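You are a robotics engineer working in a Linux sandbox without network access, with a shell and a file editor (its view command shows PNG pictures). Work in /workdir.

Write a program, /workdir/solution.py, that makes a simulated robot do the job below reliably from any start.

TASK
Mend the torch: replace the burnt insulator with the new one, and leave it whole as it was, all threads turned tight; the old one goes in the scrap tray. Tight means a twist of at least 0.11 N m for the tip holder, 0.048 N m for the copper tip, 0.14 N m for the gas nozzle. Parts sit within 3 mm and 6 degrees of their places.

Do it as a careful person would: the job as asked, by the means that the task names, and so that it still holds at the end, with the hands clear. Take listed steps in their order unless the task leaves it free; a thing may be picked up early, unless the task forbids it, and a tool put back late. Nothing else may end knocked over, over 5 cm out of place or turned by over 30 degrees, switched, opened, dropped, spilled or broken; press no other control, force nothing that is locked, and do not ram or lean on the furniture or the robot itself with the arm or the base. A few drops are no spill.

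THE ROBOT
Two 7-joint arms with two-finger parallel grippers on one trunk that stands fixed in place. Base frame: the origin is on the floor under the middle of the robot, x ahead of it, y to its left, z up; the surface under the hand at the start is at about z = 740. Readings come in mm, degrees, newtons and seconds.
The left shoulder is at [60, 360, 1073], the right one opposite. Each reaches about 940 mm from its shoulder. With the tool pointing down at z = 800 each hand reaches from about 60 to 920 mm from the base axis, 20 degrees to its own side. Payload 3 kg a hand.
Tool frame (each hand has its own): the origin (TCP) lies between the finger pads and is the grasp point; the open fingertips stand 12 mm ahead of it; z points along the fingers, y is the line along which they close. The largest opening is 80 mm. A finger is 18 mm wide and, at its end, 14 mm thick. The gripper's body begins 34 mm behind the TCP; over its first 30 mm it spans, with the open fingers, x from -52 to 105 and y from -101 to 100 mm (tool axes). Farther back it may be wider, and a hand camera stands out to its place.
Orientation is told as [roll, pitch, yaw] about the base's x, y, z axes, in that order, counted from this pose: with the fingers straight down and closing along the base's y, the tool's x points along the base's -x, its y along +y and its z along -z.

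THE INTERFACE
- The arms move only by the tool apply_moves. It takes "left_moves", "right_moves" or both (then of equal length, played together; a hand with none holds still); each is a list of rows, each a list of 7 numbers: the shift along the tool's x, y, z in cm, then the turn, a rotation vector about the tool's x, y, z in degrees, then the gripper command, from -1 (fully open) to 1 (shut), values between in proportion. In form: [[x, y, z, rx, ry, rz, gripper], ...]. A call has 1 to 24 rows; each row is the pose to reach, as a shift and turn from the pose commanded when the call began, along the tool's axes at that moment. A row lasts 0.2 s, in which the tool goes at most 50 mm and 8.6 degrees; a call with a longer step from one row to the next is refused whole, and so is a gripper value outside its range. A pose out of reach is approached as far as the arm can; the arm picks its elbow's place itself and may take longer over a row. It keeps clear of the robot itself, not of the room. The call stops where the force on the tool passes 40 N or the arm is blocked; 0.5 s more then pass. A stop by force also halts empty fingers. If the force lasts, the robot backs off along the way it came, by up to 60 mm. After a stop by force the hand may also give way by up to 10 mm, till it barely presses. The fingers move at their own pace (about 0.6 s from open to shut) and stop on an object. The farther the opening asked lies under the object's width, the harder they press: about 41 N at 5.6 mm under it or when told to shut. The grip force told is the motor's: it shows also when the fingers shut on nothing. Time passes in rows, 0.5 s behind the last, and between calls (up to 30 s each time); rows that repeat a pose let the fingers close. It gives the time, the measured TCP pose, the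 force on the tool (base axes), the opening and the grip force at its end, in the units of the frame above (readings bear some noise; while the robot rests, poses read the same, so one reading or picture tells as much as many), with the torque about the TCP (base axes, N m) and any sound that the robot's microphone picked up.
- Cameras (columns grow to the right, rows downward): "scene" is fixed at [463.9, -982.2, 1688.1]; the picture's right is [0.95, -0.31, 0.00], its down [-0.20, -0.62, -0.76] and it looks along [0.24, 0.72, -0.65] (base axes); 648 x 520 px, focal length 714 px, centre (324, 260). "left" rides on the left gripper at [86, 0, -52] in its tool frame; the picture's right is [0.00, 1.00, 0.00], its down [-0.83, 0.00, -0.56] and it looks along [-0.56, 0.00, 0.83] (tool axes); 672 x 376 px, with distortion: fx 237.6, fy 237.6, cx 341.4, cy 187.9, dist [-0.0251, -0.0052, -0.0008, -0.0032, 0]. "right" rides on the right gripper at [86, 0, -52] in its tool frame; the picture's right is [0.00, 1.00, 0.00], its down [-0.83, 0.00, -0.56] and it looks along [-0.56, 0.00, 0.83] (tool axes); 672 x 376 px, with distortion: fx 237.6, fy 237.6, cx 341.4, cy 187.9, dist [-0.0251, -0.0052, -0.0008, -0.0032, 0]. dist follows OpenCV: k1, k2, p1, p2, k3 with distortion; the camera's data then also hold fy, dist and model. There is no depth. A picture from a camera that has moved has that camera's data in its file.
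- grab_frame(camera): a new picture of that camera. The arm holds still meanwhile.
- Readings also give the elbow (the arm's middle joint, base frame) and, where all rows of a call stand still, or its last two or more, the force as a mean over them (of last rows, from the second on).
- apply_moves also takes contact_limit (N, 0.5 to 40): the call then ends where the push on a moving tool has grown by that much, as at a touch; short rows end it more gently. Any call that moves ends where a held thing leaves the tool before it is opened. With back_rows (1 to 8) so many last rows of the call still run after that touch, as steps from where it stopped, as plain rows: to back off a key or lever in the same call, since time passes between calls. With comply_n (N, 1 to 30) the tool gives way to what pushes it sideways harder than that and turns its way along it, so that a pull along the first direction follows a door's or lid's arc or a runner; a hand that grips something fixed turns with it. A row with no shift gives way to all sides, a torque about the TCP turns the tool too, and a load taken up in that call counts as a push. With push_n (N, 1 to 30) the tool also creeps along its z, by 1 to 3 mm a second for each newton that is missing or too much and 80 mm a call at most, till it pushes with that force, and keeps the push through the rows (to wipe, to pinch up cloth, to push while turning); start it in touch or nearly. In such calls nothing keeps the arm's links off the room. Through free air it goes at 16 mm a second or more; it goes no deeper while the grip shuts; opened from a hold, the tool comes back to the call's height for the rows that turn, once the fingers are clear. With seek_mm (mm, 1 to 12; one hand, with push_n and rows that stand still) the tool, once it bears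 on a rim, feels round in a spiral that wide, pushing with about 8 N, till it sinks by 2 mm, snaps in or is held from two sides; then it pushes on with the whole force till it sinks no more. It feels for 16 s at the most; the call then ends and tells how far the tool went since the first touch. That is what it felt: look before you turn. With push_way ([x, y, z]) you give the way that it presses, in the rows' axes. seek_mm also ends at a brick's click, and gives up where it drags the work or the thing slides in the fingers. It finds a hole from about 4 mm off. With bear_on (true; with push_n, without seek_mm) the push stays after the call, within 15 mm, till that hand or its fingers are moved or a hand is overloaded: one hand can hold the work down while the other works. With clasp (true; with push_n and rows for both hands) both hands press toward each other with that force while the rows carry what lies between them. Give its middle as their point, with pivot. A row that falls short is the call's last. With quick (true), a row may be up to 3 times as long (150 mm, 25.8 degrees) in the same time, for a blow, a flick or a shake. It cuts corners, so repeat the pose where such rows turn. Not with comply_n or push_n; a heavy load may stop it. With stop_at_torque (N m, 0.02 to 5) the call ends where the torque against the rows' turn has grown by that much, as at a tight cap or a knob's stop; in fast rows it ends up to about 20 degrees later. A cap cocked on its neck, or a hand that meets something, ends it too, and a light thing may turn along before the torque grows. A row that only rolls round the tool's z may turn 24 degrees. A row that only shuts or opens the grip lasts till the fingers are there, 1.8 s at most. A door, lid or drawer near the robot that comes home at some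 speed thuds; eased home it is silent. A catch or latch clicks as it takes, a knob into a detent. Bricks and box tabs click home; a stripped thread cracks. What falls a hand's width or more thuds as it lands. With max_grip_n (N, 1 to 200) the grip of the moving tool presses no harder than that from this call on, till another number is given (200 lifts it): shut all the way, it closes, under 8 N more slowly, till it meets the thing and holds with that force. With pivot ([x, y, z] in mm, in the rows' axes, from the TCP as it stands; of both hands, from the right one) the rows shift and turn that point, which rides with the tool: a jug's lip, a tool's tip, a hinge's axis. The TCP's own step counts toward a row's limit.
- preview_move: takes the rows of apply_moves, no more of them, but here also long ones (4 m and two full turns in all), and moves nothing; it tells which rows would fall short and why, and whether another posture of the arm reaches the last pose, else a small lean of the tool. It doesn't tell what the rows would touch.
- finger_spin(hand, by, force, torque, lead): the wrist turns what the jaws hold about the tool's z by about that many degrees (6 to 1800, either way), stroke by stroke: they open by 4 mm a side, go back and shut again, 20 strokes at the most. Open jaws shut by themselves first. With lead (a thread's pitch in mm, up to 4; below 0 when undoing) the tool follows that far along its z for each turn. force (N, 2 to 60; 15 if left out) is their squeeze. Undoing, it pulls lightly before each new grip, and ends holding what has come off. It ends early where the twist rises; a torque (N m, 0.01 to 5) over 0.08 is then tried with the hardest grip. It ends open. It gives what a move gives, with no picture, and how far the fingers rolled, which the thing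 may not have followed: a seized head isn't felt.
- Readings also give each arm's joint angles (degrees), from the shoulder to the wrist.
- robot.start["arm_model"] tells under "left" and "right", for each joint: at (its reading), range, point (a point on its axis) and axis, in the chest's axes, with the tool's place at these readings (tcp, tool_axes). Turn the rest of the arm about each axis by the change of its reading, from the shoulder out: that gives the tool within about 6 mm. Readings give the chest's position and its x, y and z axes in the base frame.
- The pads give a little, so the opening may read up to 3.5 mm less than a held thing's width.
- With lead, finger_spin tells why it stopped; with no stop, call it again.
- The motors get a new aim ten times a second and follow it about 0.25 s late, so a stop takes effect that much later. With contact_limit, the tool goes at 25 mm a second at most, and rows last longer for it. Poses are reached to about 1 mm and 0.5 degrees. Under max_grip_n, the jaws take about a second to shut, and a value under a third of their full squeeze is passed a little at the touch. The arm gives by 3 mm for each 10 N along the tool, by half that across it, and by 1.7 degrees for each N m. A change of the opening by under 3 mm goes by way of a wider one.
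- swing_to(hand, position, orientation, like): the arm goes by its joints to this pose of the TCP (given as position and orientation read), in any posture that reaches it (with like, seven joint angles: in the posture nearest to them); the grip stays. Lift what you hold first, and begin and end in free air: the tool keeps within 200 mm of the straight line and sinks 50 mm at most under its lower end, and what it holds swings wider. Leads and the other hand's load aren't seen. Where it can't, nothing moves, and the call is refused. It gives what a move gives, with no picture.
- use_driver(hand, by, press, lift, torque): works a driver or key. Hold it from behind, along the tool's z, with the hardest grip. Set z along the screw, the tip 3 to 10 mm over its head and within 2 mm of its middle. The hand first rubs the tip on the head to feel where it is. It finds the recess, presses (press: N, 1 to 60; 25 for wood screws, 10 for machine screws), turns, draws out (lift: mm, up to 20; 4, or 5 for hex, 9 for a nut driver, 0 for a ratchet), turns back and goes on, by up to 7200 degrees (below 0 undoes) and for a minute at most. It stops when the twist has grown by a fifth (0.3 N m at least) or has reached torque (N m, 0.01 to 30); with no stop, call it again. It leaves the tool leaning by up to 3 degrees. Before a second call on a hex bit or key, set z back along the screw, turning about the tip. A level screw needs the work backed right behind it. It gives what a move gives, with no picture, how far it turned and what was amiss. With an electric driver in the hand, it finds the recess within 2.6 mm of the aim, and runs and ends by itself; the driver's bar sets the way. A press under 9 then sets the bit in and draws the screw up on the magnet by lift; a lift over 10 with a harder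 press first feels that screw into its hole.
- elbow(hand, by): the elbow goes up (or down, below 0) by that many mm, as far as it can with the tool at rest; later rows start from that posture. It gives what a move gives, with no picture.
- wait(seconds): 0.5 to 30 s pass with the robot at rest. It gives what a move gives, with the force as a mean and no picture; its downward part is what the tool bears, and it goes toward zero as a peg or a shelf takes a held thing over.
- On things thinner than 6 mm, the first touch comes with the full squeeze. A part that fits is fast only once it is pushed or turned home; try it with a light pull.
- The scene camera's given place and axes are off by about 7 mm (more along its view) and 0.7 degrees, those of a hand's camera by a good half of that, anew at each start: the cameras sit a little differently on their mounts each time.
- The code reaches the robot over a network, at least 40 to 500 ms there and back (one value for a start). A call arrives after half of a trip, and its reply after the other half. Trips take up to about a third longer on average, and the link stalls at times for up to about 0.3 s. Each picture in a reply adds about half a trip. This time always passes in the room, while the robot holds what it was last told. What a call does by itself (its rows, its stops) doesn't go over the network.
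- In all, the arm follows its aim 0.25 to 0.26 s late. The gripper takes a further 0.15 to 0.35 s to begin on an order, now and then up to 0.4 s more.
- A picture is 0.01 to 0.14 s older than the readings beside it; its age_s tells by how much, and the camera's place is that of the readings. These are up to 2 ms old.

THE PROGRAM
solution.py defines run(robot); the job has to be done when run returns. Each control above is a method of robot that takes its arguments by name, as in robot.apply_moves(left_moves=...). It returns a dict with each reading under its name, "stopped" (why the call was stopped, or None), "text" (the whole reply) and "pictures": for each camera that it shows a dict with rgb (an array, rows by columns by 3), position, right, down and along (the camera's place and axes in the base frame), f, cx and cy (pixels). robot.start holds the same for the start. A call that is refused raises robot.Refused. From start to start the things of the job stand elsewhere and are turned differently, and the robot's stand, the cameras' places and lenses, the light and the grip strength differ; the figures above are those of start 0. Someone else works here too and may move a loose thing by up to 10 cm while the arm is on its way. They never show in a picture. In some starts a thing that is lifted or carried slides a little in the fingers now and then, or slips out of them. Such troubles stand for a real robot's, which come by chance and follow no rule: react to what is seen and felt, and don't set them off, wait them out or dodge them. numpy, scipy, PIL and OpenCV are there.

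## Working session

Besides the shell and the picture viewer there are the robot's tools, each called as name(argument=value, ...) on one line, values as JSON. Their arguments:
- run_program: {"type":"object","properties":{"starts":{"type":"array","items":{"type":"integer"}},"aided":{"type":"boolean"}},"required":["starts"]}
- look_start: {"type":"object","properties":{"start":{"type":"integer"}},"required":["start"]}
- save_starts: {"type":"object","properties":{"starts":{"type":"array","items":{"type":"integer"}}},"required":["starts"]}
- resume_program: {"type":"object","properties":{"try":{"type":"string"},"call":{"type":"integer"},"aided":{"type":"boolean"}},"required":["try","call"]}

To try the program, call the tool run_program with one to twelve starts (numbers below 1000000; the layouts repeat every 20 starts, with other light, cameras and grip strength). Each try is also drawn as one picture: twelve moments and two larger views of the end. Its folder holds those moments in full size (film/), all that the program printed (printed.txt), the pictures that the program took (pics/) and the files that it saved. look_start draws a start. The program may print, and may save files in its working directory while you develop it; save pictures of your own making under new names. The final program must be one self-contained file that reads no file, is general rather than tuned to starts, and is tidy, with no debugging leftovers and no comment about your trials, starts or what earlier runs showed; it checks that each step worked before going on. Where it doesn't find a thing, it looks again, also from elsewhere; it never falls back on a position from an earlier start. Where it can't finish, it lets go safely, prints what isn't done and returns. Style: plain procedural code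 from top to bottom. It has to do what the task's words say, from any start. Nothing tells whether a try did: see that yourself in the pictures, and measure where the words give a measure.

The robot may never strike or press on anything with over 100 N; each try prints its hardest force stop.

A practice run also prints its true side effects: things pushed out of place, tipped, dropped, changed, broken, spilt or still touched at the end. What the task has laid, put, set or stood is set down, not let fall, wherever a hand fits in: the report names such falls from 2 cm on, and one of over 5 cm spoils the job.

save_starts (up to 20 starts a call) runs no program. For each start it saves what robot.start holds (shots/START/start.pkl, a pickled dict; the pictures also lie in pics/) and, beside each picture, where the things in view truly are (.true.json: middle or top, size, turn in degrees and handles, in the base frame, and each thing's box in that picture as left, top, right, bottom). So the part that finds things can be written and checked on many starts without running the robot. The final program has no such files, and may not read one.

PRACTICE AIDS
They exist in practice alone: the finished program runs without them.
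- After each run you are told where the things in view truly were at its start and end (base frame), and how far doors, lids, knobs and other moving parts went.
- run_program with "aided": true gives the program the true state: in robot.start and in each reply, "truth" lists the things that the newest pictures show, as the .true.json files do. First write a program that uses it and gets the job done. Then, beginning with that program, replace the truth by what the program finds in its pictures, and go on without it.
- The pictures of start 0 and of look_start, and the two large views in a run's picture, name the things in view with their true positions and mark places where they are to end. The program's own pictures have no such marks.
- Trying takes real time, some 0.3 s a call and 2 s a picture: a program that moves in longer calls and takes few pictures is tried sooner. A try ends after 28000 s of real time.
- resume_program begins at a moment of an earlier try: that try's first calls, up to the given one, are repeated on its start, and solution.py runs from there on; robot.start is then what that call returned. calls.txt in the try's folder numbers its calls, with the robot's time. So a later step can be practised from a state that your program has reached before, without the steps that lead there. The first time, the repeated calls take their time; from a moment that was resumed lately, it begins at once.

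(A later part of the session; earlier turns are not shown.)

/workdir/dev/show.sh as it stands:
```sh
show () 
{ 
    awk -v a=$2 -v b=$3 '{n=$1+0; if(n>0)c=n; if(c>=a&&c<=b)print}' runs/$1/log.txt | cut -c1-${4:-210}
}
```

```bash
cd /workdir && . dev/show.sh; grep "calibrate\|# axis" runs/026_start29/log.txt | grep "#"; show 026_start29 139 182 235
```

```text
   # calibrate left [-1.17, -4.54, 7.03, 0.73, -0.32, 0.1, -3.55, -3.77] 0.9236641221374046
   # calibrate right [-0.17, 2.24, 4.09, -0.44, -0.42, 0.24, -3.13, -5.05] 0.8645038167938931
   # axis [759.9   0.  740. ]
139 296 r let_go<put_on [759.9, 0.6, 870.4] [0.0, 0.0, 27.0] F[0.0, -0.7, 0.2] T-0.01 op31.8/0  
140 PIC right put_on | nins [759, 0, 824] y-31 t0; ctip [620, -270, 780] y-20 t0; gnoz [580, -119, 781] y-174 t0; bins [671, 61, 750] y-123 t0; stra [669, 62, 755] y65 t0
141 298 r travel<pick_up<fetch [621.5, -268.6, 840.6] [0.2, -0.1, 9.4] F[0.6, -0.2, 0.1] T0.01 op42.8/0  
142 PIC right sight<pick_up<fetch | nins [759, 0, 824] y-31 t0; thol [620, -270, 754] y-20 t0; ctip [620, -270, 780] y-20 t0; gnoz [580, -119, 781] y-174 t0; bins [671, 61, 750] y-123 t0; stra [669, 62, 755] y65 t0
   # find holder [ 624.1 -269.6  767.6] 0.92
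143 300 r pick_up<fetch<take [622.3, -269.6, 815.7] [0.1, 0.1, 8.9] F[-0.4, 0.4, -0.3] T0.03 op28.8/0  
144 303 r pick_up<fetch<take [622.3, -270.0, 767.2] [0.1, 0.2, 9.4] F[0.1, -0.7, 1.1] T0.01 op26.7/0  
145 305 r set_gap<pick_up<fetch [622.0, -270.2, 766.9] [0.1, 0.2, 9.0] F[-0.4, -1.0, 0.3] T0.01 op12.1/30  
146 307 r pick_up<fetch<take [622.4, -270.6, 821.8] [0.1, 0.2, 9.0] F[1.0, -0.3, 0.1] T-0.01 op12.1/30  
147 PIC right pick_up<fetch<take | nins [759, 0, 824] y-31 t0; thol [620, -271, 809] y-21 t0; ctip [620, -271, 834] y-21 t0; gnoz [580, -119, 781] y-174 t0; bins [671, 61, 750] y-123 t0; stra [669, 62, 755] y65 t0
   # SLID holder [ 2.8  0.3 -0.1] 0 pic 147
148 309 r travel<hover<slide_on [622.4, -271.7, 926.9] [0.1, 0.2, 9.0] F[-0.1, 0.8, -0.6] T-0.03 op12.1/30  
149 312 r travel<hover<slide_on [760.3, -0.5, 928.3] [0.0, 0.1, 117.1] F[0.7, 0.5, -0.2] T-0.02 op12.1/30  
150 313 r travel<hover<slide_on [760.7, -0.1, 924.6] [0.0, 0.1, 117.0] F[0.0, 0.2, -0.8] T0.01 op12.1/30  
151 PIC right slide_on<screw_on | nins [759, 0, 824] y-31 t0; gdif [470, -9, 747] y-71 t0; thol [762, -2, 912] y84 t0; ctip [762, -2, 937] y84 t0; gnoz [580, -119, 781] y-174 t0; bins [671, 61, 750] y-123 t0; stra [669, 62, 755] y65 t0
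   # SLID holder [ 2.6  0.  -0.3] 0 pic 151
152 317 r slide_on<screw_on [759.3, -0.8, 868.9] [0.0, 0.1, 117.0] F[0.5, -0.7, -0.2] T0.04 op12.1/30  
153 318 r lower_until_touch<slide_on<screw_on [759.5, -0.8, 863.9] [0.0, 0.1, 117.0] F[0.6, -0.7, 0.0] T0.02 op12.1/30 row 5 : F changed by as much as was asked; the commanded pos 
   # holder high by 1.0
154 PIC right slide_on<screw_on | nins [759, 0, 824] y-31 t0; gdif [470, -9, 747] y-71 t0; thol [760, -3, 851] y84 t0; ctip [760, -3, 877] y84 t0; gnoz [580, -119, 781] y-174 t0; bins [671, 61, 750] y-123 t0; stra [669, 62, 755] y65 t0
   # SLID holder [2.5 0.9 0. ] 0 pic 154
155 321 r screw_on [760.2, -0.3, 863.6] [0.1, -0.2, -62.6] F[2.5, -0.8, 1.9] T-0.02 op12.1/30  
156 322 r comes_off<screw_on [759.8, -0.1, 867.0] [-0.1, -0.2, -62.8] F[0.2, 0.4, -0.9] T0.00 op12.1/30  
   # Trouble: the thread of the holder has not taken
157 324 r travel<hover<park [760.2, -1.2, 933.0] [-0.1, -0.2, -62.8] F[-0.2, 0.4, -1.5] T0.02 op12.1/31  
158 327 r travel<hover<park [619.3, -269.4, 932.7] [0.0, 0.0, 14.1] F[-1.2, -0.3, -1.4] T0.02 op12.1/30  
159 328 r travel<hover<park [619.3, -269.2, 842.7] [0.0, 0.0, 14.0] F[0.2, 1.1, -0.3] T-0.01 op12.1/30  
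160 PIC right park<regroup | nins [759, 0, 824] y-31 t0; thol [618, -270, 829] y-23 t5; ctip [616, -270, 855] y-23 t5; gnoz [580, -119, 781] y-174 t0; bins [671, 61, 750] y-123 t0; stra [669, 62, 755] y65 t0
   # SLID holder [ 1.8 -0.1  0.8] 5 pic 160
161 332 r set_down<park<regroup [619.4, -269.9, 775.0] [0.0, 0.0, 14.0] F[0.3, 0.0, -0.2] T0.01 op12.1/30  
162 335 r lower_until_touch<set_down<park [619.7, -270.2, 768.1] [0.0, 0.0, 14.0] F[0.7, 0.1, -0.8] T0.02 op12.1/30 row 8 : F changed by as much as was asked; the commanded pos 
   # touch 1.2
163 336 r set_gap<let_go<set_down [619.7, -270.2, 768.1] [0.0, 0.0, 14.0] F[-0.1, 0.5, 0.5] T0.01 op24.3/0  
164 338 r let_go<set_down<park [619.4, -268.9, 836.2] [0.0, 0.0, 14.0] F[0.0, 1.1, -0.5] T0.02 op24.3/0  
165 PIC right sight<park<regroup | nins [759, 0, 824] y-31 t0; thol [620, -270, 754] y-23 t0; ctip [620, -270, 780] y-23 t0; gnoz [580, -119, 781] y-174 t0; bins [671, 61, 750] y-123 t0; stra [669, 62, 755] y65 t0
   # find holder [ 622.  -270.   767.6] 0.93
166 340 r travel<pick_up<fetch [622.2, -269.6, 840.1] [0.0, 0.1, 9.0] F[0.3, 0.1, 0.3] T0.00 op42.0/0  
167 PIC right sight<pick_up<fetch | nins [759, 0, 824] y-31 t0; thol [620, -270, 754] y-23 t0; ctip [620, -270, 780] y-23 t0; gnoz [580, -119, 781] y-174 t0; bins [671, 61, 750] y-123 t0; stra [669, 62, 755] y65 t0
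   # find holder [ 621.8 -269.9  767.6] 0.93
168 341 r pick_up<fetch<take [622.1, -269.8, 815.8] [0.0, 0.3, 9.0] F[-1.1, 0.1, 0.3] T-0.01 op26.4/0  
169 344 r pick_up<fetch<take [621.5, -270.2, 767.2] [0.0, 0.3, 9.0] F[-0.4, -0.3, -0.2] T0.01 op26.4/0  
170 346 r set_gap<pick_up<fetch [621.4, -270.3, 767.3] [0.0, 0.3, 9.0] F[0.9, 0.0, -0.5] T-0.02 op12.6/27  
171 348 r pick_up<fetch<take [621.4, -269.6, 822.1] [0.0, 0.3, 9.0] F[-0.3, -0.4, -0.7] T-0.01 op12.6/27  
172 PIC right pick_up<fetch<take | nins [759, 0, 824] y-31 t0; thol [619, -270, 809] y-23 t0; ctip [619, -270, 835] y-23 t0; gnoz [580, -119, 781] y-174 t0; bins [671, 61, 750] y-123 t0; stra [669, 62, 755] y65 t0
   # SLID holder [ 2.6 -0.1 -0.2] 0 pic 172
173 350 r travel<hover<slide_on [621.6, -270.1, 926.9] [0.0, 0.2, 9.1] F[1.1, -0.3, -0.7] T0.00 op12.6/27  
174 353 r travel<hover<slide_on [760.1, 0.3, 926.4] [0.0, 0.3, 117.1] F[0.3, -0.4, -0.8] T0.00 op12.6/27  
175 354 r travel<hover<slide_on [760.1, 0.5, 923.9] [-0.1, 0.3, 117.0] F[-0.2, 0.5, -0.2] T0.01 op12.6/27  
176 PIC right slide_on<screw_on | nins [759, 0, 824] y-31 t0; gdif [470, -9, 747] y-71 t0; thol [761, -1, 911] y85 t0; ctip [761, -1, 937] y85 t0; gnoz [580, -119, 781] y-174 t0; bins [671, 61, 750] y-123 t0; stra [669, 62, 755] y65 t0
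177 358 r slide_on<screw_on [760.3, -0.4, 869.5] [-0.1, 0.3, 116.9] F[0.4, 0.4, -0.3] T0.02 op11.8/27  
178 359 r lower_until_touch<slide_on<screw_on [759.4, 1.2, 863.4] [-0.1, 0.3, 117.0] F[-0.7, 4.3, 1.0] T0.04 op12.3/27 row 5 : F changed by as much as was asked; the commanded pos 
   # holder high by 0.1
179 PIC right slide_on<screw_on | nins [759, 0, 824] y-31 t0; gdif [470, -9, 747] y-71 t0; thol [760, 0, 850] y80 t0; ctip [760, 0, 876] y80 t0; gnoz [580, -119, 781] y-174 t0; bins [671, 61, 750] y-123 t0; stra [669, 62, 755] y65 t0
180 362 r screw_on [760.7, -1.3, 862.6] [0.1, -0.1, -63.0] F[-2.0, -4.0, 2.1] T0.02 op12.3/27  
181 363 r comes_off<screw_on [760.7, -1.3, 862.6] [0.1, -0.1, -63.0] F[4.3, -1.5, -5.8] T-0.03 op12.3/27  
182 364 r comes_off<screw_on [760.7, -1.3, 862.6] [0.1, -0.1, -63.0] F[0.9, -2.9, 2.2] T0.01 op12.3/27  
```

```bash
cd /workdir/src && wc -l *.py && cat a_head.py b_motion.py c_room.py
```

```text
   84 a_head.py
  112 b_motion.py
  162 c_room.py
  447 d_vision.py
  192 e_handle.py
    7 ed.py
  344 f_torch.py
   41 z_spy.py
 1389 total
"""Mend the torch: strip it down to its insulator, change that, and build it up again.

Lengths are in mm and angles in degrees, in the robot's base frame. A pose of a hand is its place,
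its yaw about the vertical and its pitch about the line along which the fingers close.
"""
import cv2
import numpy as np
from scipy.ndimage import map_coordinates
from scipy.optimize import least_squares
from scipy.spatial import ConvexHull
from scipy.spatial.transform import Rotation

TABLE = 740.0
UP = np.array([0.0, 0.0, 1.0])
HANDS = ('left', 'right')
SIDE = {'left': 1, 'right': -1}

# outline: (height over the part's foot, radius); grip: height of the TCP over the foot; width: between
# the pads there; seat: height of the foot over the table when the part is on the torch; lead and turns:
# of its thread; rights: the lean from which it still comes to stand; sag: its slope when it lies.
RING = dict(grip=15, width=20.0, lead=0.0, turns=0.0, rights=28, sag=0)
INSULATOR = dict(RING, outline=[(0, 10.1), (11.5, 10.1)], seat=78)
PARTS = {
    'nozzle': dict(outline=[(0, 14.0), (6, 14.3), (54.5, 14.3), (82.5, 10.6)], grip=55, width=28.0, seat=66,
                   lead=2.0, turns=3.0, rights=4, sag=0, tints=['copper', 'black']),
    'diffuser': dict(RING, outline=[(0, 10.05), (14.6, 10.05)], seat=102, tints=['pink']),
    'holder': dict(outline=[(0, 9.2), (12, 9.2), (12, 6.5), (28, 6.5), (28, 6.05), (41.4, 6.05), (55.2, 3.15)],
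                   grip=27, width=12.6, seat=90, lead=1.5, turns=4.0, rights=8, sag=4, tints=['copper', 'brass']),
    'burnt insulator': dict(INSULATOR, tints=['black']),
    'new insulator': dict(INSULATOR, tints=['white']),
}
CARRY_GRIP, HARD_GRIP = 30, 200
FINGER_TIP = 12.0
STUD_TOP = TABLE + 98
TRAY_HALF = np.array([60.0, 45.0])
TRAY_FLOOR, TRAY_RIM = TABLE + 4, TABLE + 30
CARD_WIDTH, CARD_DEPTH, CARD_HEIGHT = 420.0, 193.0, 265.0

LINK = {}    # the robot, its newest reply and the hand that moved last
ARMS = {}    # for each hand: the commanded pose and opening, what it holds, its camera's correction
WORLD = {}   # what is known of the torch, the tray, the leaflet and the table
STACK = {}   # for each part on the torch: by how many turns it is screwed on
LOOSE = {}   # for each part on the table: its foot and its axis


class Trouble(Exception):
    """A step that could not be done."""


def unit(vector):
    return np.asarray(vector, float) / np.linalg.norm(vector)


def heading(degrees):
    return np.array([np.cos(np.radians(degrees)), np.sin(np.radians(degrees)), 0.0])


def bearing(vector):
    return np.degrees(np.arctan2(vector[1], vector[0]))


def at_height(place, z):
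    return np.array([place[0], place[1], z], float)


def apart(a, b):
    return np.hypot(a[0] - b[0], a[1] - b[1])


def other(hand):
    return HANDS[1 - HANDS.index(hand)]


def length_of(name):
    return PARTS[name]['outline'][-1][0]


def radius_of(name):
    return max(radius for _, radius in PARTS[name]['outline'])


def slack_of(name):
    """How far a held part can slide down before it leaves the fingers."""
    return length_of(name) + FINGER_TIP - PARTS[name]['grip']


# ---------------------------------------------------------------- moving the arms

def shoulder(hand):
    return np.array([60.0, 360.0 * SIDE[hand], 1073.0])


def facing(hand, place):
    """The yaw at which the camera is on the shoulder's side of the place."""
    return bearing(place - shoulder(hand))


def wrist_yaw(hand, place, yaw):
    """The same yaw, counted within the range that the last joint allows at this place."""
    middle = facing(hand, place) - 45 * SIDE[hand]
    return middle + (yaw - middle + 180) % 360 - 180


def tool_axes(yaw, pitch=0.0):
    return Rotation.from_euler('ZY', [yaw, pitch], degrees=True).as_matrix() @ np.diag([-1.0, 1.0, -1.0])


def reading(hand, what):
    return np.array(LINK['reply'][hand + '_' + what], float)


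def adopt_measured_pose(hand):
    place, angles = reading(hand, 'position'), reading(hand, 'orientation')
    axes = Rotation.from_euler('xyz', angles, degrees=True).as_matrix() @ np.diag([-1.0, 1.0, -1.0])
    ARMS[hand].update(place=place, axes=axes, pitch=angles[1], yaw=wrist_yaw(hand, place, angles[2]))


def send(hand, way, **options):
    """Run the poses (place, yaw, pitch, opening) as one call; tells why it stopped, or None."""
    arm = ARMS[hand]
    rows = [[*(arm['axes'].T @ (place - arm['place']) / 10).tolist(),
             *Rotation.from_matrix(arm['axes'].T @ tool_axes(yaw, pitch)).as_rotvec(degrees=True).tolist(),
             float(np.clip(1 - gap / 40, -1, 1))] for place, yaw, pitch, gap in way]
    reply = LINK['robot'].apply_moves(**{hand + '_moves': rows}, **options)
    LINK.update(reply=reply, hand=hand)
    stop = reply['stopped'] or ('out of reach' if 'as far as the arm can' in reply['text'] else None)
    before = arm['place']
    place, yaw, pitch, gap = way[-1]
    arm.update(place=np.array(place, float), yaw=yaw, pitch=pitch, axes=tool_axes(yaw, pitch), gap=gap)
    if stop and "on the row's line" in stop and np.linalg.norm(place - before) > 0.1:
        line = unit(place - before)
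        arm['place'] = before + line * (line @ (reading(hand, 'position') - before))
    elif stop or 'push_n' in options:
        adopt_measured_pose(hand)
    if arm['load'] and gap == 0 and ('left the tool' in reply['text'] or reading(hand, 'opening') < 5):
        name, arm['load'] = arm['load']['name'], None
        WORLD['dropped'], LOOSE[name] = name, (at_height(arm['place'], TABLE), UP)
        raise Trouble('the %s slipped from the fingers' % name)
    return stop


def play(hand, way, **options):
    """Go through any number of poses; tells why the hand stopped short, or None."""
    for first in range(0, len(way), 24):
        stop = send(hand, way[first:first + 24], **options)
        if stop:
            return stop
    return None


def straight(start, end, step):
    """The rows from one pose to another; those that only roll the hand may turn faster."""
    distance, swing = np.linalg.norm(end[0] - start[0]), np.hypot(end[1] - start[1], end[2] - start[2])
    rolls = distance < swing / 50 and max(abs(start[2]), abs(end[2])) < 1
    count = max(1, int(np.ceil(max(distance / step, swing / (22.6 if rolls else 8.0)))))
    return [(*(a + (b - a) * k / count for a, b in zip(start[:3], end[:3])), end[3]) for k in range(1, count + 1)]


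def commanded(hand):
    arm = ARMS[hand]
    return arm['place'], arm['yaw'], arm['pitch'], arm['gap']


def move(hand, place=None, yaw=None, pitch=None, gap=None, step=35.0, **options):
    """Go straight to a pose; what is left out stays as it is."""
    now = commanded(hand)
    goal = tuple(old if new is None else new for old, new in zip(now, (place, yaw, pitch, gap)))
    return play(hand, straight(now, goal, step), **options)


def set_gap(hand, gap, **options):
    """Open or shut the fingers, a second time if the call was cut short."""
    for _ in range(2):
        if not play(hand, [(*commanded(hand)[:3], gap)] * 2, **options):
            break


def settle(hand, goal, within=0.8):
    """Bring the measured TCP onto the goal: the joints stop a little short of what they are told."""
    misses = []
    for _ in range(6):
        miss = goal - reading(hand, 'position')
        if np.linalg.norm(miss[:2]) < within and abs(miss[2]) < 1.5:
            break
        misses.append(miss)
        if len(misses) == 3:
            ARMS[hand]['place'] = ARMS[hand]['place'] - np.mean(misses[1:], axis=0)
        _, yaw, pitch, gap = commanded(hand)
        nudge = np.clip(miss, -2.0, 2.0)
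        if play(hand, [(goal + share * nudge, yaw, pitch, gap) for share in (0.7, 0.0)]):
            break


def lower_until_touch(hand, z, force=4.0, step=2.0):
    """Sink gently to the height z; tells whether something was met on the way."""
    return move(hand, at_height(ARMS[hand]['place'], z), step=step, contact_limit=force) is not None


# ---------------------------------------------------------------- reach and room

def yaw_choices(hand, place, step=10):
    """The yaws that the last joint allows at this place."""
    return facing(hand, place) - SIDE[hand] * np.arange(-100, 191, step)


def spare_reach(hand, place, yaw, pitch):
    along = tool_axes(yaw, pitch)[:, 2]
    span = place - 207 * along - shoulder(hand)
    axial = span @ along
    across = np.linalg.norm(span - axial * along)
    return min(719 - np.hypot(across - 88, axial), apart(place, shoulder(hand)) - 250, SIDE[hand] * place[1] + 230)


def box_points(low, high, spacing):
    """Points on the faces of a box."""
    ticks = [np.linspace(a, b, max(2, int(np.ceil((b - a) / spacing)) + 1)) for a, b in zip(low, high)]
    grid = np.stack(np.meshgrid(*ticks), -1).reshape(-1, 3)
    return grid[(np.isclose(grid, low) | np.isclose(grid, high)).any(1)]


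HAND_BODY = np.vstack([box_points((-26, -101, -70), (26, 101, -34), 9), box_points((-32, -101, -150), (32, 101, -70), 30),
                       box_points((-52, -17, -80), (-30, 17, -45), 12), box_points((70, -13, -82), (105, 13, -40), 12),
                       box_points((-45, -45, -280), (45, 45, -110), 45), box_points((30, -4, -110), (80, 4, -80), 12)])


def finger_points(gap):
    one = np.vstack([box_points((-9, gap / 2, -8), (9, gap / 2 + 14, 12), 7),
                     box_points((-11, gap / 2, -34), (11, gap / 2 + 26, -10), 9)])
    return np.vstack([one, one * [1, -1, 1]])


def part_points(name, foot, axis, around=12):
    """Points on the rims of a part."""
    first = unit(np.cross(axis, (0, 1, 0) if abs(axis[1]) < 0.9 else (1, 0, 0)))
    angles = np.linspace(0, 2 * np.pi, around, endpoint=False)[:, None]
    circle = np.cos(angles) * first + np.sin(angles) * np.cross(axis, first)
    return np.vstack([foot + height * axis + radius * circle for height, radius in PARTS[name]['outline']])


def block(origin, yaw, low, high, lean=0.0, margin=0.0):
    """An obstacle: all within the margin of a box between two corners, in a frame at the origin."""
    axes = Rotation.from_euler('ZY', [yaw, lean], degrees=True).as_matrix()
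    low, high = np.array(low, float), np.array(high, float)
    return origin + axes @ (low + high) / 2, axes, (high - low) / 2, margin


def rod(foot, axis, length, radius):
    lean = np.degrees(np.arccos(np.clip(axis[2], -1, 1)))
    end = min(radius, length) / 2
    return block(foot, bearing(axis), (0, 0, end), (0, 0, length - end), lean, radius)


def stack_top():
    return max([STUD_TOP] + [TABLE + PARTS[name]['seat'] + length_of(name) for name in STACK])


def obstacles(skip=()):
    blocks = []
    if 'axis' in WORLD:
        axis, yaw = WORLD['axis'], WORLD['mount']
        blocks += [block(axis, yaw, (30, -41, 0), (151, 41, 12)), block(axis, yaw, (60, -26, 0), (121, 26, 46)),
                   rod(axis + 22 * UP, heading(yaw), 213, 12), block(axis, yaw, (154, -18, 0), (201, 18, 43))]
        if 'stack' not in skip:
            blocks += [rod(axis, UP, PARTS['nozzle']['seat'], 13), rod(axis, UP, INSULATOR['seat'], 11),
                       rod(axis, UP, STUD_TOP - TABLE, 5)]
            blocks += [rod(axis + PARTS[name]['seat'] * UP, UP, length_of(name), radius_of(name)) for name in STACK]
    if WORLD.get('tray'):
        (middle, yaw), (x, y), rim = WORLD['tray'], TRAY_HALF, TRAY_RIM - TABLE
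        blocks += [block(middle, yaw, low, high) for low, high in (
            ((-x, -y, 0), (x, 4 - y, rim)), ((-x, y - 4, 0), (x, y, rim)),
            ((-x, -y, 0), (4 - x, y, rim)), ((x - 4, -y, 0), (x, y, rim)))]
    if WORLD.get('card'):
        (foot, yaw), half = WORLD['card'], CARD_WIDTH / 2 + 10
        lean = np.degrees(np.arctan2(CARD_DEPTH / 2, CARD_HEIGHT))
        blocks += [block(foot, yaw, (0, -half, 0), (100, half, np.hypot(CARD_DEPTH / 2, CARD_HEIGHT)), lean),
                   block(foot, yaw, (CARD_DEPTH / 2, -half, 0), (CARD_DEPTH, half, CARD_HEIGHT))]
    return blocks + [rod(*LOOSE[name], length_of(name), radius_of(name)) for name in LOOSE if name not in skip]


def room(points, blocks):
    """How far each of the points is from the nearest obstacle."""
    gaps = np.full(len(points), 300.0)
    for middle, axes, half, margin in blocks:
        outside = np.maximum(np.abs((points - middle) @ axes) - half, 0)
        gaps = np.minimum(gaps, np.linalg.norm(outside, axis=1) - margin)
    return gaps


def clearance(place, yaw, pitch, outer, blocks):
    """The room round the hand in a pose; outer are its fingers and its load, which may come down to the table."""
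    points = place + np.vstack([HAND_BODY, outer]) @ tool_axes(yaw, pitch).T
    return min(room(points, blocks).min(), points[:len(HAND_BODY), 2].min() - TABLE)


def best_pose(hand, poses, gap, blocks, wish=25.0):
    """Of the poses (place, yaw, pitch, cost), the one in reach with the most room: (worth, place, yaw, pitch)."""
    fingers, best = finger_points(gap), None
    for place, yaw, pitch, cost in sorted(poses, key=lambda pose: pose[3]):
        if best and wish - cost <= best[0]:
            break
        if spare_reach(hand, place, yaw, pitch) < 5:
            continue
        free = clearance(place, yaw, pitch, fingers, blocks)
        worth = min(free, wish) - cost - 3 * max(0.0, 10 - free)
        if free > 3 and (best is None or worth > best[0]):
            best = (worth, place, yaw, pitch)
    return best


def travel(hand, place, yaw, pitch=0.0, gap=None):
    """Go up as far as the things on the way need, across, and down to the pose."""
    arm = ARMS[hand]
    now = commanded(hand)
    gap = arm['gap'] if gap is None else gap
    outer = finger_points(PARTS[arm['load']['name']]['width'] if arm['load'] else max(gap, arm['gap']))
    if arm['load']:
        held = part_points(**arm['load'])
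        outer = np.vstack([outer, held, held + (0, 0, slack_of(arm['load']['name']))])
    blocks, options = obstacles(), []
    for z in min(now[0][2], place[2]) + np.arange(0, 400, 15):
        first, last = (at_height(end, max(z, end[2])) for end in (now[0], place))
        way = straight((first, *now[1:]), (last, yaw, pitch, gap), 15)
        if options and min(spare_reach(hand, *pose[:3]) for pose in way) < 0:
            break
        options.append((min(clearance(*pose[:3], outer, blocks) for pose in way), first, last))
        if options[-1][0] >= 18:
            break
    free, first, last = max(options, key=lambda option: option[0])
    if free < 4:
        raise Trouble('there is no free way for the %s hand' % hand)
    step = 25.0 if arm['load'] else 40.0
    stop = move(hand, first, step=step) if first[2] > now[0][2] + 3 else None
    stop = stop or move(hand, last, yaw, pitch, gap, step=step)
    if last[2] > place[2]:
        stop = stop or move(hand, place, step=step)
    if stop and np.linalg.norm(reading(hand, 'position') - place) > 10:
        raise Trouble('the %s hand did not get through: %s' % (hand, stop))


def rest(hand):
    """Take the hand up and out of the other one's way."""
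    travel(hand, np.array([400.0, 480.0 * SIDE[hand], 1100.0]), 0.0, gap=60.0)


def free_spot(hands, near):
    """A place on the table, in easy reach of the hands, with room to pick a part up there again."""
    spots = WORLD['table']
    easy = np.ones(len(spots), bool)
    for hand in hands:
        distance = np.linalg.norm((spots - shoulder(hand))[:, :2], axis=1)
        easy &= (distance > 380) & (distance < 720) & (SIDE[hand] * spots[:, 1] > -130)
    if not easy.any():
        raise Trouble('there is no free spot on the table')
    spots = spots[easy]
    blocks = obstacles()
    free = np.minimum(room(spots + 10 * UP, blocks), room(spots + 60 * UP, blocks) - 35)
    worth = np.minimum(free, 105) - 0.15 * np.linalg.norm((spots - near)[:, :2], axis=1)
    return spots[np.argmax(worth)]
```

```bash
cd /workdir/src && cat d_vision.py
```

```text
# ---------------------------------------------------------------- pictures

# log(red / green) and log(blue / green), counted from the table's own, and their spread
TINTS = {'table': (0.0, 0.0, 0.08), 'plain': (0.28, -0.07, 0.08), 'pink': (0.5, -0.08, 0.08),
         'copper': (0.65, -0.45, 0.14), 'brass': (0.42, -0.75, 0.15), 'red': (1.1, -0.18, 0.2),
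         'blue': (-0.28, 0.29, 0.1)}


def ramp(value, none, full):
    return np.clip((value - none) / (full - none), 0, 1)


def make_view(picture, camera):
    """A picture with its camera and, for each tint, how well each pixel fits it."""
    rgb = cv2.GaussianBlur(picture['rgb'].astype(np.float32), (0, 0), 0.7)
    red, blue = np.log((rgb[..., 0] + 4) / (rgb[..., 1] + 4)), np.log((rgb[..., 2] + 4) / (rgb[..., 1] + 4))
    light = rgb.mean(2)
    teal = (red < -0.12) & (red > -0.48) & (np.abs(blue - 0.04) < 0.16)
    table = [np.median(plane[teal]) for plane in (red, blue, light)] if teal.sum() > 500 else (-0.28, 0.04, 90.0)
    red, blue, light = red - table[0], blue - table[1], light / table[2]
    odds = {name: np.exp(-((red - r) ** 2 + (blue - b) ** 2) / (2 * spread ** 2)) for name, (r, b, spread) in TINTS.items()}
    total = sum(odds.values()) + 1e-9
    tints = {name: value / total for name, value in odds.items()}
    tints['white'] = tints['plain'] * ramp(light, 0.25, 0.4)
    tints['black'] = ((tints['plain'] + tints['pink']) * ramp(light, 0.75, 0.55)
                      + (tints['copper'] + tints['red']) * ramp(light, 0.35, 0.25) * ramp(red, 1.0, 0.8))
    return dict(camera=camera, rgb=rgb, tints={name: image.astype(np.float32) for name, image in tints.items()},
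                at=np.array(picture['position'], float),
                axes=np.array([picture['right'], picture['down'], picture['along']], float),
                focal=np.array([picture['f'], picture.get('fy', picture['f'])]),
                centre=np.array([picture['cx'], picture['cy']]), dist=picture.get('dist', np.zeros(5)))


def corrected(view, fix):
    """The view with its camera shifted and turned in its own axes, and then shifted over the table."""
    return dict(view, at=view['at'] + fix[:3] @ view['axes'] + (*fix[6:], 0),
                axes=Rotation.from_rotvec(fix[3:6], degrees=True).as_matrix() @ view['axes'])


def take_picture(hand):
    return make_view(LINK['robot'].grab_frame(camera=hand)['pictures'][hand], hand)


def look(hand):
    """A corrected picture from the hand, in which its own fingers have no tint."""
    view, arm = corrected(take_picture(hand), ARMS[hand]['fix']), ARMS[hand]
    for finger in np.split(finger_points(float(reading(hand, 'opening'))), 2):
        pixels = project(view, reading(hand, 'position') + finger @ arm['axes'].T)
        for image in view['tints'].values():
            cv2.fillConvexPoly(image, cv2.convexHull(pixels.astype(np.int32)), 0.0)
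    return view


def project(view, points):
    """The pixels of points; those behind or far beside the camera land outside the picture."""
    local = (points - view['at']) @ view['axes'].T
    depth = np.maximum(local[..., 2], 0.45 * np.hypot(local[..., 0], local[..., 1]) + 1e-6)
    x, y = local[..., 0] / depth, local[..., 1] / depth
    k1, k2, p1, p2, k3 = view['dist']
    square = x * x + y * y
    scale = 1 + square * (k1 + square * (k2 + square * k3))
    bent = np.stack([x * scale + 2 * p1 * x * y + p2 * (square + 2 * x * x),
                     y * scale + p1 * (square + 2 * y * y) + 2 * p2 * x * y], -1)
    return bent * view['focal'] + view['centre']


def sample(image, pixels):
    """The image between its pixels, and 0 outside it."""
    return map_coordinates(image, [pixels[..., 1], pixels[..., 0]], order=1)


def tint_image(view, tints):
    return np.minimum(1, sum(view['tints'][name] for name in tints))


def tint_at(view, tints, points):
    return sample(tint_image(view, tints), project(view, points))


def grid(middle, reach, step):
    ticks = np.arange(-reach, reach + step / 2, step)
    x, y = np.meshgrid(ticks, ticks)
    return middle + np.stack([x.ravel(), y.ravel(), np.zeros(x.size)], 1)


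def outline(name, eye, feet, axis, step=6.0):
    """Points on a part's outline as the eye sees it, and their outward normals; a set for each of the feet."""
    profile = PARTS[name]['outline']
    toward = eye - np.reshape(feet, (-1, 3))
    high = (toward @ axis)[:, None]
    front = toward - high * axis
    far = np.linalg.norm(front, axis=1, keepdims=True) + 1e-6
    front = (front / far)[:, None]

    def circle(angles):
        return np.cos(angles)[..., None] * front + np.sin(angles)[..., None] * np.cross(axis, front)

    points, normals = [], []
    for (low, wide), (top, narrow) in zip(profile, profile[1:]):
        count = int(round((top - low) / step))
        if count:
            slope = (narrow - wide) / (top - low)
            heights = low + (top - low) * (np.arange(count) + 0.5) / count
            radii = wide + slope * (heights - low)
            angles = np.arccos(np.clip((radii + slope * (high - heights)) / far, -1, 1))
            for radial in (circle(angles), circle(-angles)):
                points.append(heights[:, None] * axis + radii[:, None] * radial)
                normals.append(radial - slope * axis)
    for (height, radius), outward in ((profile[0], -1), (profile[-1], 1)):
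        arc = np.radians(np.linspace(-66, 66, max(3, int(4 * radius / step))))
        radial = circle(arc + np.pi * (outward * (high - height) > 0))
        rim = height * axis + radius * radial
        across = np.cross(np.cross(axis, radial), toward[:, None] - rim)
        points.append(rim)
        normals.append(across * np.sign((across * (radial + outward * axis)).sum(-1, keepdims=True)))
    normals = np.concatenate(normals, 1)
    return (eye - toward)[:, None] + np.concatenate(points, 1), normals / np.linalg.norm(normals, axis=2, keepdims=True)


def contrast(view, tints, points, normals, band):
    """For each outline, from -1 to 1: do the tints fill it and end there?"""
    pixels = project(view, points)
    across = project(view, points + band * normals) - pixels
    across *= np.maximum(1, 1.5 / (np.linalg.norm(across, axis=-1, keepdims=True) + 1e-6))
    image = tint_image(view, tints)
    return (sample(image, pixels - across) - sample(image, pixels + across)).mean(1)


def match(view, name, feet, axis):
    return contrast(view, PARTS[name]['tints'], *outline(name, view['at'], feet, axis), 2.0)


def match_on_torch(view, feet, band):
    """The same for the nozzle alone, whose dark mouth is lost against the torch."""
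    return contrast(view, ['copper'], *outline('nozzle', view['at'], feet, UP), band)


def find_edges(view, name, foot, axis, reach):
    """The picture's edges within so many pixels of a part's outline: (pixels, normals, weights)."""
    points, normals = (rows[0] for rows in outline(name, view['at'], foot, axis, 2.0))
    pixels = project(view, points)
    normals = project(view, points + 0.1 * normals) - pixels
    normals /= np.linalg.norm(normals, axis=1, keepdims=True)
    offsets = np.arange(-reach - 0.75, reach + 0.76, 0.25)
    probes = pixels[:, None] + offsets[:, None] * normals[:, None]
    colours = np.stack([sample(view['rgb'][..., k], probes) for k in range(3)], -1)
    change = np.linalg.norm(colours[:, 6:] - colours[:, :-6], axis=2)
    offsets = offsets[3:-3]
    peak = np.zeros(change.shape, bool)
    peak[:, 1:-1] = (change[:, 1:-1] >= change[:, 2:]) & (change[:, 1:-1] >= change[:, :-2])
    merit = peak * np.sqrt(change) * np.exp(-0.5 * (offsets / reach) ** 2)
    best, rows = merit.argmax(1), np.arange(len(pixels))
    inside = ((pixels > reach + 2) & (pixels < np.array(view['rgb'].shape[1::-1]) - reach - 3)).all(1)
    weights = inside * peak[rows, best] * ramp(change[rows, best], 3, 11)
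    return pixels + offsets[best, None] * normals, normals, weights


def fit_edges(name, scenes, guess, stiffness, reaches=(4, 2.5, 2), start=None):
    """Fit numbers so that a part's outline lies on the edges; scenes(numbers) lists (view, foot, axis).

    Gives the numbers and the share of the outline that lies on edges.
    """
    numbers = np.array(guess if start is None else start, float)
    for reach in reaches:
        edges = [find_edges(view, name, foot, axis, reach) for view, foot, axis in scenes(numbers)]
        pixels, normals, weights = (np.concatenate(rows) for rows in zip(*edges))

        def misses(trial):
            drawn = [project(view, outline(name, view['at'], foot, axis, 2.0)[0][0]) for view, foot, axis in scenes(trial)]
            return ((np.concatenate(drawn) - pixels) * normals).sum(1)

        def costs(trial):
            return np.concatenate([weights * reach / 3 * np.arctan(misses(trial) * 3 / reach), (trial - guess) * stiffness])

        numbers = least_squares(costs, numbers, max_nfev=12).x
    return numbers, np.mean((weights > 0.2) & (np.abs(misses(numbers)) < 0.9))


def fit_camera(views):
    """The correction that puts the nozzle on the torch's axis in all these views, and how well it does so."""
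    foot = WORLD['axis'] + PARTS['nozzle']['seat'] * UP
    middle = length_of('nozzle') / 2 * UP
    ticks = np.arange(-25, 26, 1.0)
    seen = []
    for view in views:
        feet = (foot + ticks[:, None, None] * view['axes'][0] + ticks[:, None] * view['axes'][1]).reshape(-1, 3)
        seen.append(project(view, feet[np.argmax(match_on_torch(view, feet, 2.0))] + middle))
    stiffness = np.array([0.2] * 3 + [2.0] * 3 + [0.1] * 2)
    rough = least_squares(lambda fix: np.concatenate(
        [project(corrected(view, fix), foot + middle) - pixel for view, pixel in zip(views, seen)]
        + [fix * stiffness * 2]), np.zeros(8), loss='soft_l1', f_scale=2.0).x
    return fit_edges('nozzle', lambda fix: [(corrected(view, fix), foot, UP) for view in views],
                     np.zeros(8), stiffness, (6, 4, 2.5, 2), rough)


# ---------------------------------------------------------------- finding things

def table_grid(step):
    x, y = np.meshgrid(np.arange(250.0, 1100.0, step), np.arange(-550.0, 550.0, step), indexing='ij')
    return np.stack([x, y, np.full(x.shape, TABLE)], -1)


def tinted(view, tints, points, pixels=4):
    """Which of the points are seen within a few pixels of these tints."""
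    return sample(cv2.dilate(tint_image(view, tints), np.ones((2 * pixels + 1,) * 2)), project(view, points)) > 0.5


def best_two(scores):
    """The mean of the two views that score best: in the others the thing may be hidden."""
    return np.sort(scores, axis=0)[-2:].mean(0)


def find_torch(views):
    """The foot of the torch's axis, where the nozzle stands in two views, and the bearing of its mount."""
    lift = PARTS['nozzle']['seat'] * UP
    spots = table_grid(3).reshape(-1, 3)
    spots = spots[sum(tinted(view, ['copper'], spots + lift + 40 * UP, 2) for view in views) >= 2]
    scores = best_two([match_on_torch(view, spots + lift, 8.0) for view in views])
    if not len(spots) or scores.max() < 0.45:
        return None
    axis = spots[np.argmax(scores)]
    return axis, find_mount(views, axis)


def find_mount(views, axis):
    """The bearing in which the blue plate lies from the torch's axis."""
    plate, yaws = box_points((34, -39, 8), (147, 39, 8), 6), np.arange(-180, 180)
    places = axis + np.einsum('kij,nj->kni', Rotation.from_euler('z', yaws, degrees=True).as_matrix(), plate)
    return yaws[np.argmax(sum(tint_at(view, ['blue'], places).mean(1) for view in views))]


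def tray_outline(eye, middles, yaw):
    """Like a part's outline: the foot of the walls that face the eye, and the rim of the others."""
    points, normals = [], []
    for quarter in range(4):
        outward, along = heading(yaw + 90 * quarter), heading(yaw + 90 * quarter + 90)
        depth, half = TRAY_HALF[quarter % 2], TRAY_HALF[1 - quarter % 2]
        wall = middles + depth * outward
        wall += np.where(((eye - wall) @ outward > 0)[:, None], -4 * outward, (TRAY_RIM - TABLE) * UP)
        points += [wall + offset * along for offset in np.linspace(10 - half, half - 10, 8)]
        normals += [outward] * 8
    return np.stack(points, 1), np.array(normals)


def find_tray(views):
    """The middle and the yaw of the red tray, or None."""
    spots = table_grid(5)
    red = best_two([tint_at(view, ['red'], spots + 15 * UP) for view in views])
    middle, yaw = spots.reshape(-1, 3)[np.argmax(cv2.GaussianBlur(red, (0, 0), 8))], 0.0
    for reach, step, turns, band in ((32, 4, range(0, 180, 6), 7.0), (5, 1, range(-5, 6), 2.5)):
        middles = grid(middle, reach, step)
        scores = best_two([[contrast(view, ['red', 'pink'], *tray_outline(view['at'], middles, yaw + turn), band)
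                            for turn in turns] for view in views])
        turn, index = np.unravel_index(np.argmax(scores), scores.shape)
        middle, yaw = middles[index], yaw + turns[turn]
    note('tray score', scores.max())
    return (middle, yaw) if scores.max() > 0.5 else None


def find_card(views):
    """The leaflet's front foot and yaw: a white edge of its width, with bare table before it and at both ends."""
    step, best = 6, (0.0, None, None)
    ahead, aside = np.meshgrid(np.arange(450.0, 1250.0, 4), np.arange(-900.0, 900.0, step), indexing='ij')
    end = int((CARD_WIDTH / 2 + 40) / step)
    for yaw in np.arange(-45, 46, 1.5):
        feet = TABLE * UP + ahead[..., None] * heading(yaw) + aside[..., None] * heading(yaw + 90)
        edge = bare = 0.0
        for view in views:
            pixels = project(view, feet)
            table, white = sample(view['tints']['table'], pixels), sample(view['tints']['white'], pixels)
            edge = np.maximum(edge, sum(np.roll(table, rows, 0) * np.roll(white, -rows, 0) for rows in (1, 3)) / 2)
            bare = np.maximum(bare, np.roll(table, -4, 0))
        bare = 0.3 + 0.7 * cv2.blur(bare, (9, 1))
        scores = (cv2.blur(edge, (int(CARD_WIDTH / step), 1)) * np.roll(bare, end, 1) * np.roll(bare, -end, 1))[:-4]
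        if scores.max() > best[0]:
            best = (scores.max(), feet.reshape(-1, 3)[np.argmax(scores)], yaw)
    note('card score', best[0])
    return best[1:] if best[0] > 0.4 else None


def find_table(views):
    """The spots with bare table all round them, and the outline of the table's top."""
    spots = table_grid(10)
    bare = (np.max([tint_at(view, ['table'], spots) for view in views], axis=0) > 0.6).astype(np.uint8)
    inner = spots[cv2.erode(bare, np.ones((11, 11)), borderValue=0) > 0]
    return inner, ConvexHull(inner[:, :2]).equations


def on_table(points):
    return (points[:, :2] @ WORLD['edges'][:, :2].T + WORLD['edges'][:, 2]).max(1) < 45


def resting_foot(name, middle, axis):
    """The foot of a part that rests on the table with this axis and with its middle over this place."""
    foot = middle - length_of(name) / 2 * axis
    return foot * (1, 1, 0) + (TABLE - part_points(name, np.zeros(3), axis)[:, 2].min()) * UP


def lying_axis(name, yaw):
    return unit(heading(yaw) - np.radians(PARTS[name]['sag']) * UP)


def likely_middles(views, name, near, reach, height):
    """The free places within reach of a place on the table where the part's tint is seen at this height."""
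    middles = grid(at_height(near, TABLE + height), reach, 2.0)
    middles = middles[np.any([tinted(view, PARTS[name]['tints'][:1], middles) for view in views], axis=0)]
    middles = middles[room(middles + (8 - height) * UP, obstacles(skip=[name])) > radius_of(name) - 5]
    return middles[on_table(middles)]


def best_match(views, name, middles, axis):
    """Of these places, the one where a part with this axis is seen best: (score, middle, the views that show it)."""
    if not len(middles):
        return 0.0, None, []
    scores = np.array([match(view, name, resting_foot(name, middles, axis), axis) for view in views])
    best = np.argmax(best_two(scores))
    return best_two(scores)[best], middles[best], [view for view, score in zip(views, scores[:, best]) if score > 0.5]


def find_part(views, name, near, reach):
    """The foot and the axis of a part that stands or lies within reach of a place on the table, or None."""
    score, middle, clear = best_match(views, name, likely_middles(views, name, near, reach, length_of(name) / 2), UP)
    note('find', name, middle, round(score, 2))
    yaw = None
    if score < 0.88:
        middles = likely_middles(views, name, near, reach, radius_of(name))
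        for trial in range(0, 360, 10):
            lying = best_match(views, name, middles, lying_axis(name, trial))
            if lying[0] > score + 0.05 * (yaw is None):
                (score, middle, clear), yaw = lying, trial
        note('  lying?', middle, yaw, round(score, 2))
    if score < 0.6:
        return None

    def posed(change):
        axis = UP if yaw is None else lying_axis(name, yaw + change[2])
        return resting_foot(name, middle + (*change[:2], 0), axis), axis

    change, _ = fit_edges(name, lambda change: [(view, *posed(change)) for view in clear], np.zeros(3),
                          np.array([0.3, 0.3, 0.1]))
    return posed(change)


def is_bare(view, spot):
    return tint_at(view, ['table'], grid(spot, 12, 3)).mean() > 0.7


# ---------------------------------------------------------------- looking about

def overview():
    """Look over the table with both hands until the torch and the leaflet are found."""
    views = []
    for x, y, z, yaw, pitch in ((430, 220, 1100, 0, -20), (400, 340, 1170, -25, -25), (560, 380, 1150, -60, -15)):
        for hand in HANDS:
            move(hand, np.array([x, y * SIDE[hand], z], float), yaw * SIDE[hand], pitch, 80.0)
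        views += [take_picture(hand) for hand in HANDS]
        torch, WORLD['card'] = find_torch(views), find_card(views)
        note('overview', torch, WORLD['card'])
        if torch and WORLD['card']:
            break
    if not torch:
        raise Trouble('the torch is not to be seen')
    WORLD['axis'], WORLD['mount'] = torch
    return views


def calibrate(hand):
    """Look at the nozzle from four sides and correct the hand's camera by it; gives the pictures."""
    axis, views = WORLD['axis'], []
    ahead = facing(hand, axis)
    for lift in (0, 20):
        for turn, height, back in ((-90, 185, 25), (-30, 215, 0), (30, 180, 50), (90, 185, 25)):
            yaw = ahead + turn
            place = axis + (height + lift) * UP - back * heading(yaw)
            pose = best_pose(hand, [(place - short * heading(ahead), yaw, 0.0, 0.05 * short)
                                    for short in range(0, 200, 15)], 80.0, obstacles(), wish=18)
            if pose:
                travel(hand, *pose[1:], gap=80.0)
                views.append(take_picture(hand))
        ARMS[hand]['fix'], share = fit_camera(views)
        note('calibrate', hand, ARMS[hand]['fix'].round(2).tolist(), share)
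        if share > 0.7:
            return views
    raise Trouble('the nozzle is not seen well enough')


def shift_axis(shift):
    """Move the torch's axis, and with it all that the cameras tell."""
    WORLD['axis'] = WORLD['axis'] + (*shift[:2], 0)
    for hand in HANDS:
        ARMS[hand]['fix'][6:] += shift[:2]


def look_round(hand, near):
    """Pictures of a place from several sides, each taken only when it is asked for."""
    ahead = facing(hand, near)
    for turn, back, height in ((0, 90, 230), (70, 40, 230), (-70, 40, 230), (0, 200, 340), (-40, 130, 300), (40, 130, 300)):
        yaw = ahead + turn
        place = at_height(near, TABLE + height) - back * heading(yaw)
        pose = best_pose(hand, [(place - short * heading(ahead), yaw, 0.0, 0.05 * short) for short in range(0, 400, 20)],
                         80.0, obstacles())
        if pose:
            travel(hand, *pose[1:], gap=None if ARMS[hand]['load'] else 80.0)
            yield look(hand)


def sight(hand, name, views=None):
    """Find a loose part where it is expected, or else from elsewhere, and note where it is."""
    near = LOOSE[name][0] if name in LOOSE else WORLD['axis']
    found = find_part(views or [look(hand)], name, near, 130 if name in LOOSE else 450)
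    elsewhere = look_round(hand, near)
    while not found and (view := next(elsewhere, None)):
        found = find_part([view], name, near, 450)
    if not found:
        raise Trouble('the %s is not to be seen' % name)
    LOOSE[name] = found


def sight_tray(hand, views=None):
    found = find_tray(views or [look(hand)])
    elsewhere = look_round(hand, WORLD['tray'][0] if 'tray' in WORLD else WORLD['axis'])
    while not found and (view := next(elsewhere, None)):
        found = find_tray([view])
    if not found:
        raise Trouble('the scrap tray is not to be seen')
    note('tray', found)
    WORLD['tray'] = found


def survey():
    """Find all the things of the job, and choose the hand that is to work on the torch."""
    views = overview()
    hand = WORLD['worker'] = 'left' if WORLD['axis'][1] > 25 else 'right'
    rest(hand)
    views += calibrate(other(hand))
    rest(other(hand))
    views += calibrate(hand)
    shift_axis(-ARMS[hand]['fix'][6:])
    views = [corrected(view, ARMS[view['camera']]['fix']) for view in views]
    WORLD['mount'] = find_mount(views, WORLD['axis'])
    WORLD['card'] = find_card(views) or WORLD['card']
    WORLD['table'], WORLD['edges'] = find_table(views)
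    sight_tray(hand, views)
    sight(hand, 'new insulator', views)
    note('survey', WORLD['axis'], WORLD['mount'], WORLD['card'], LOOSE)
```

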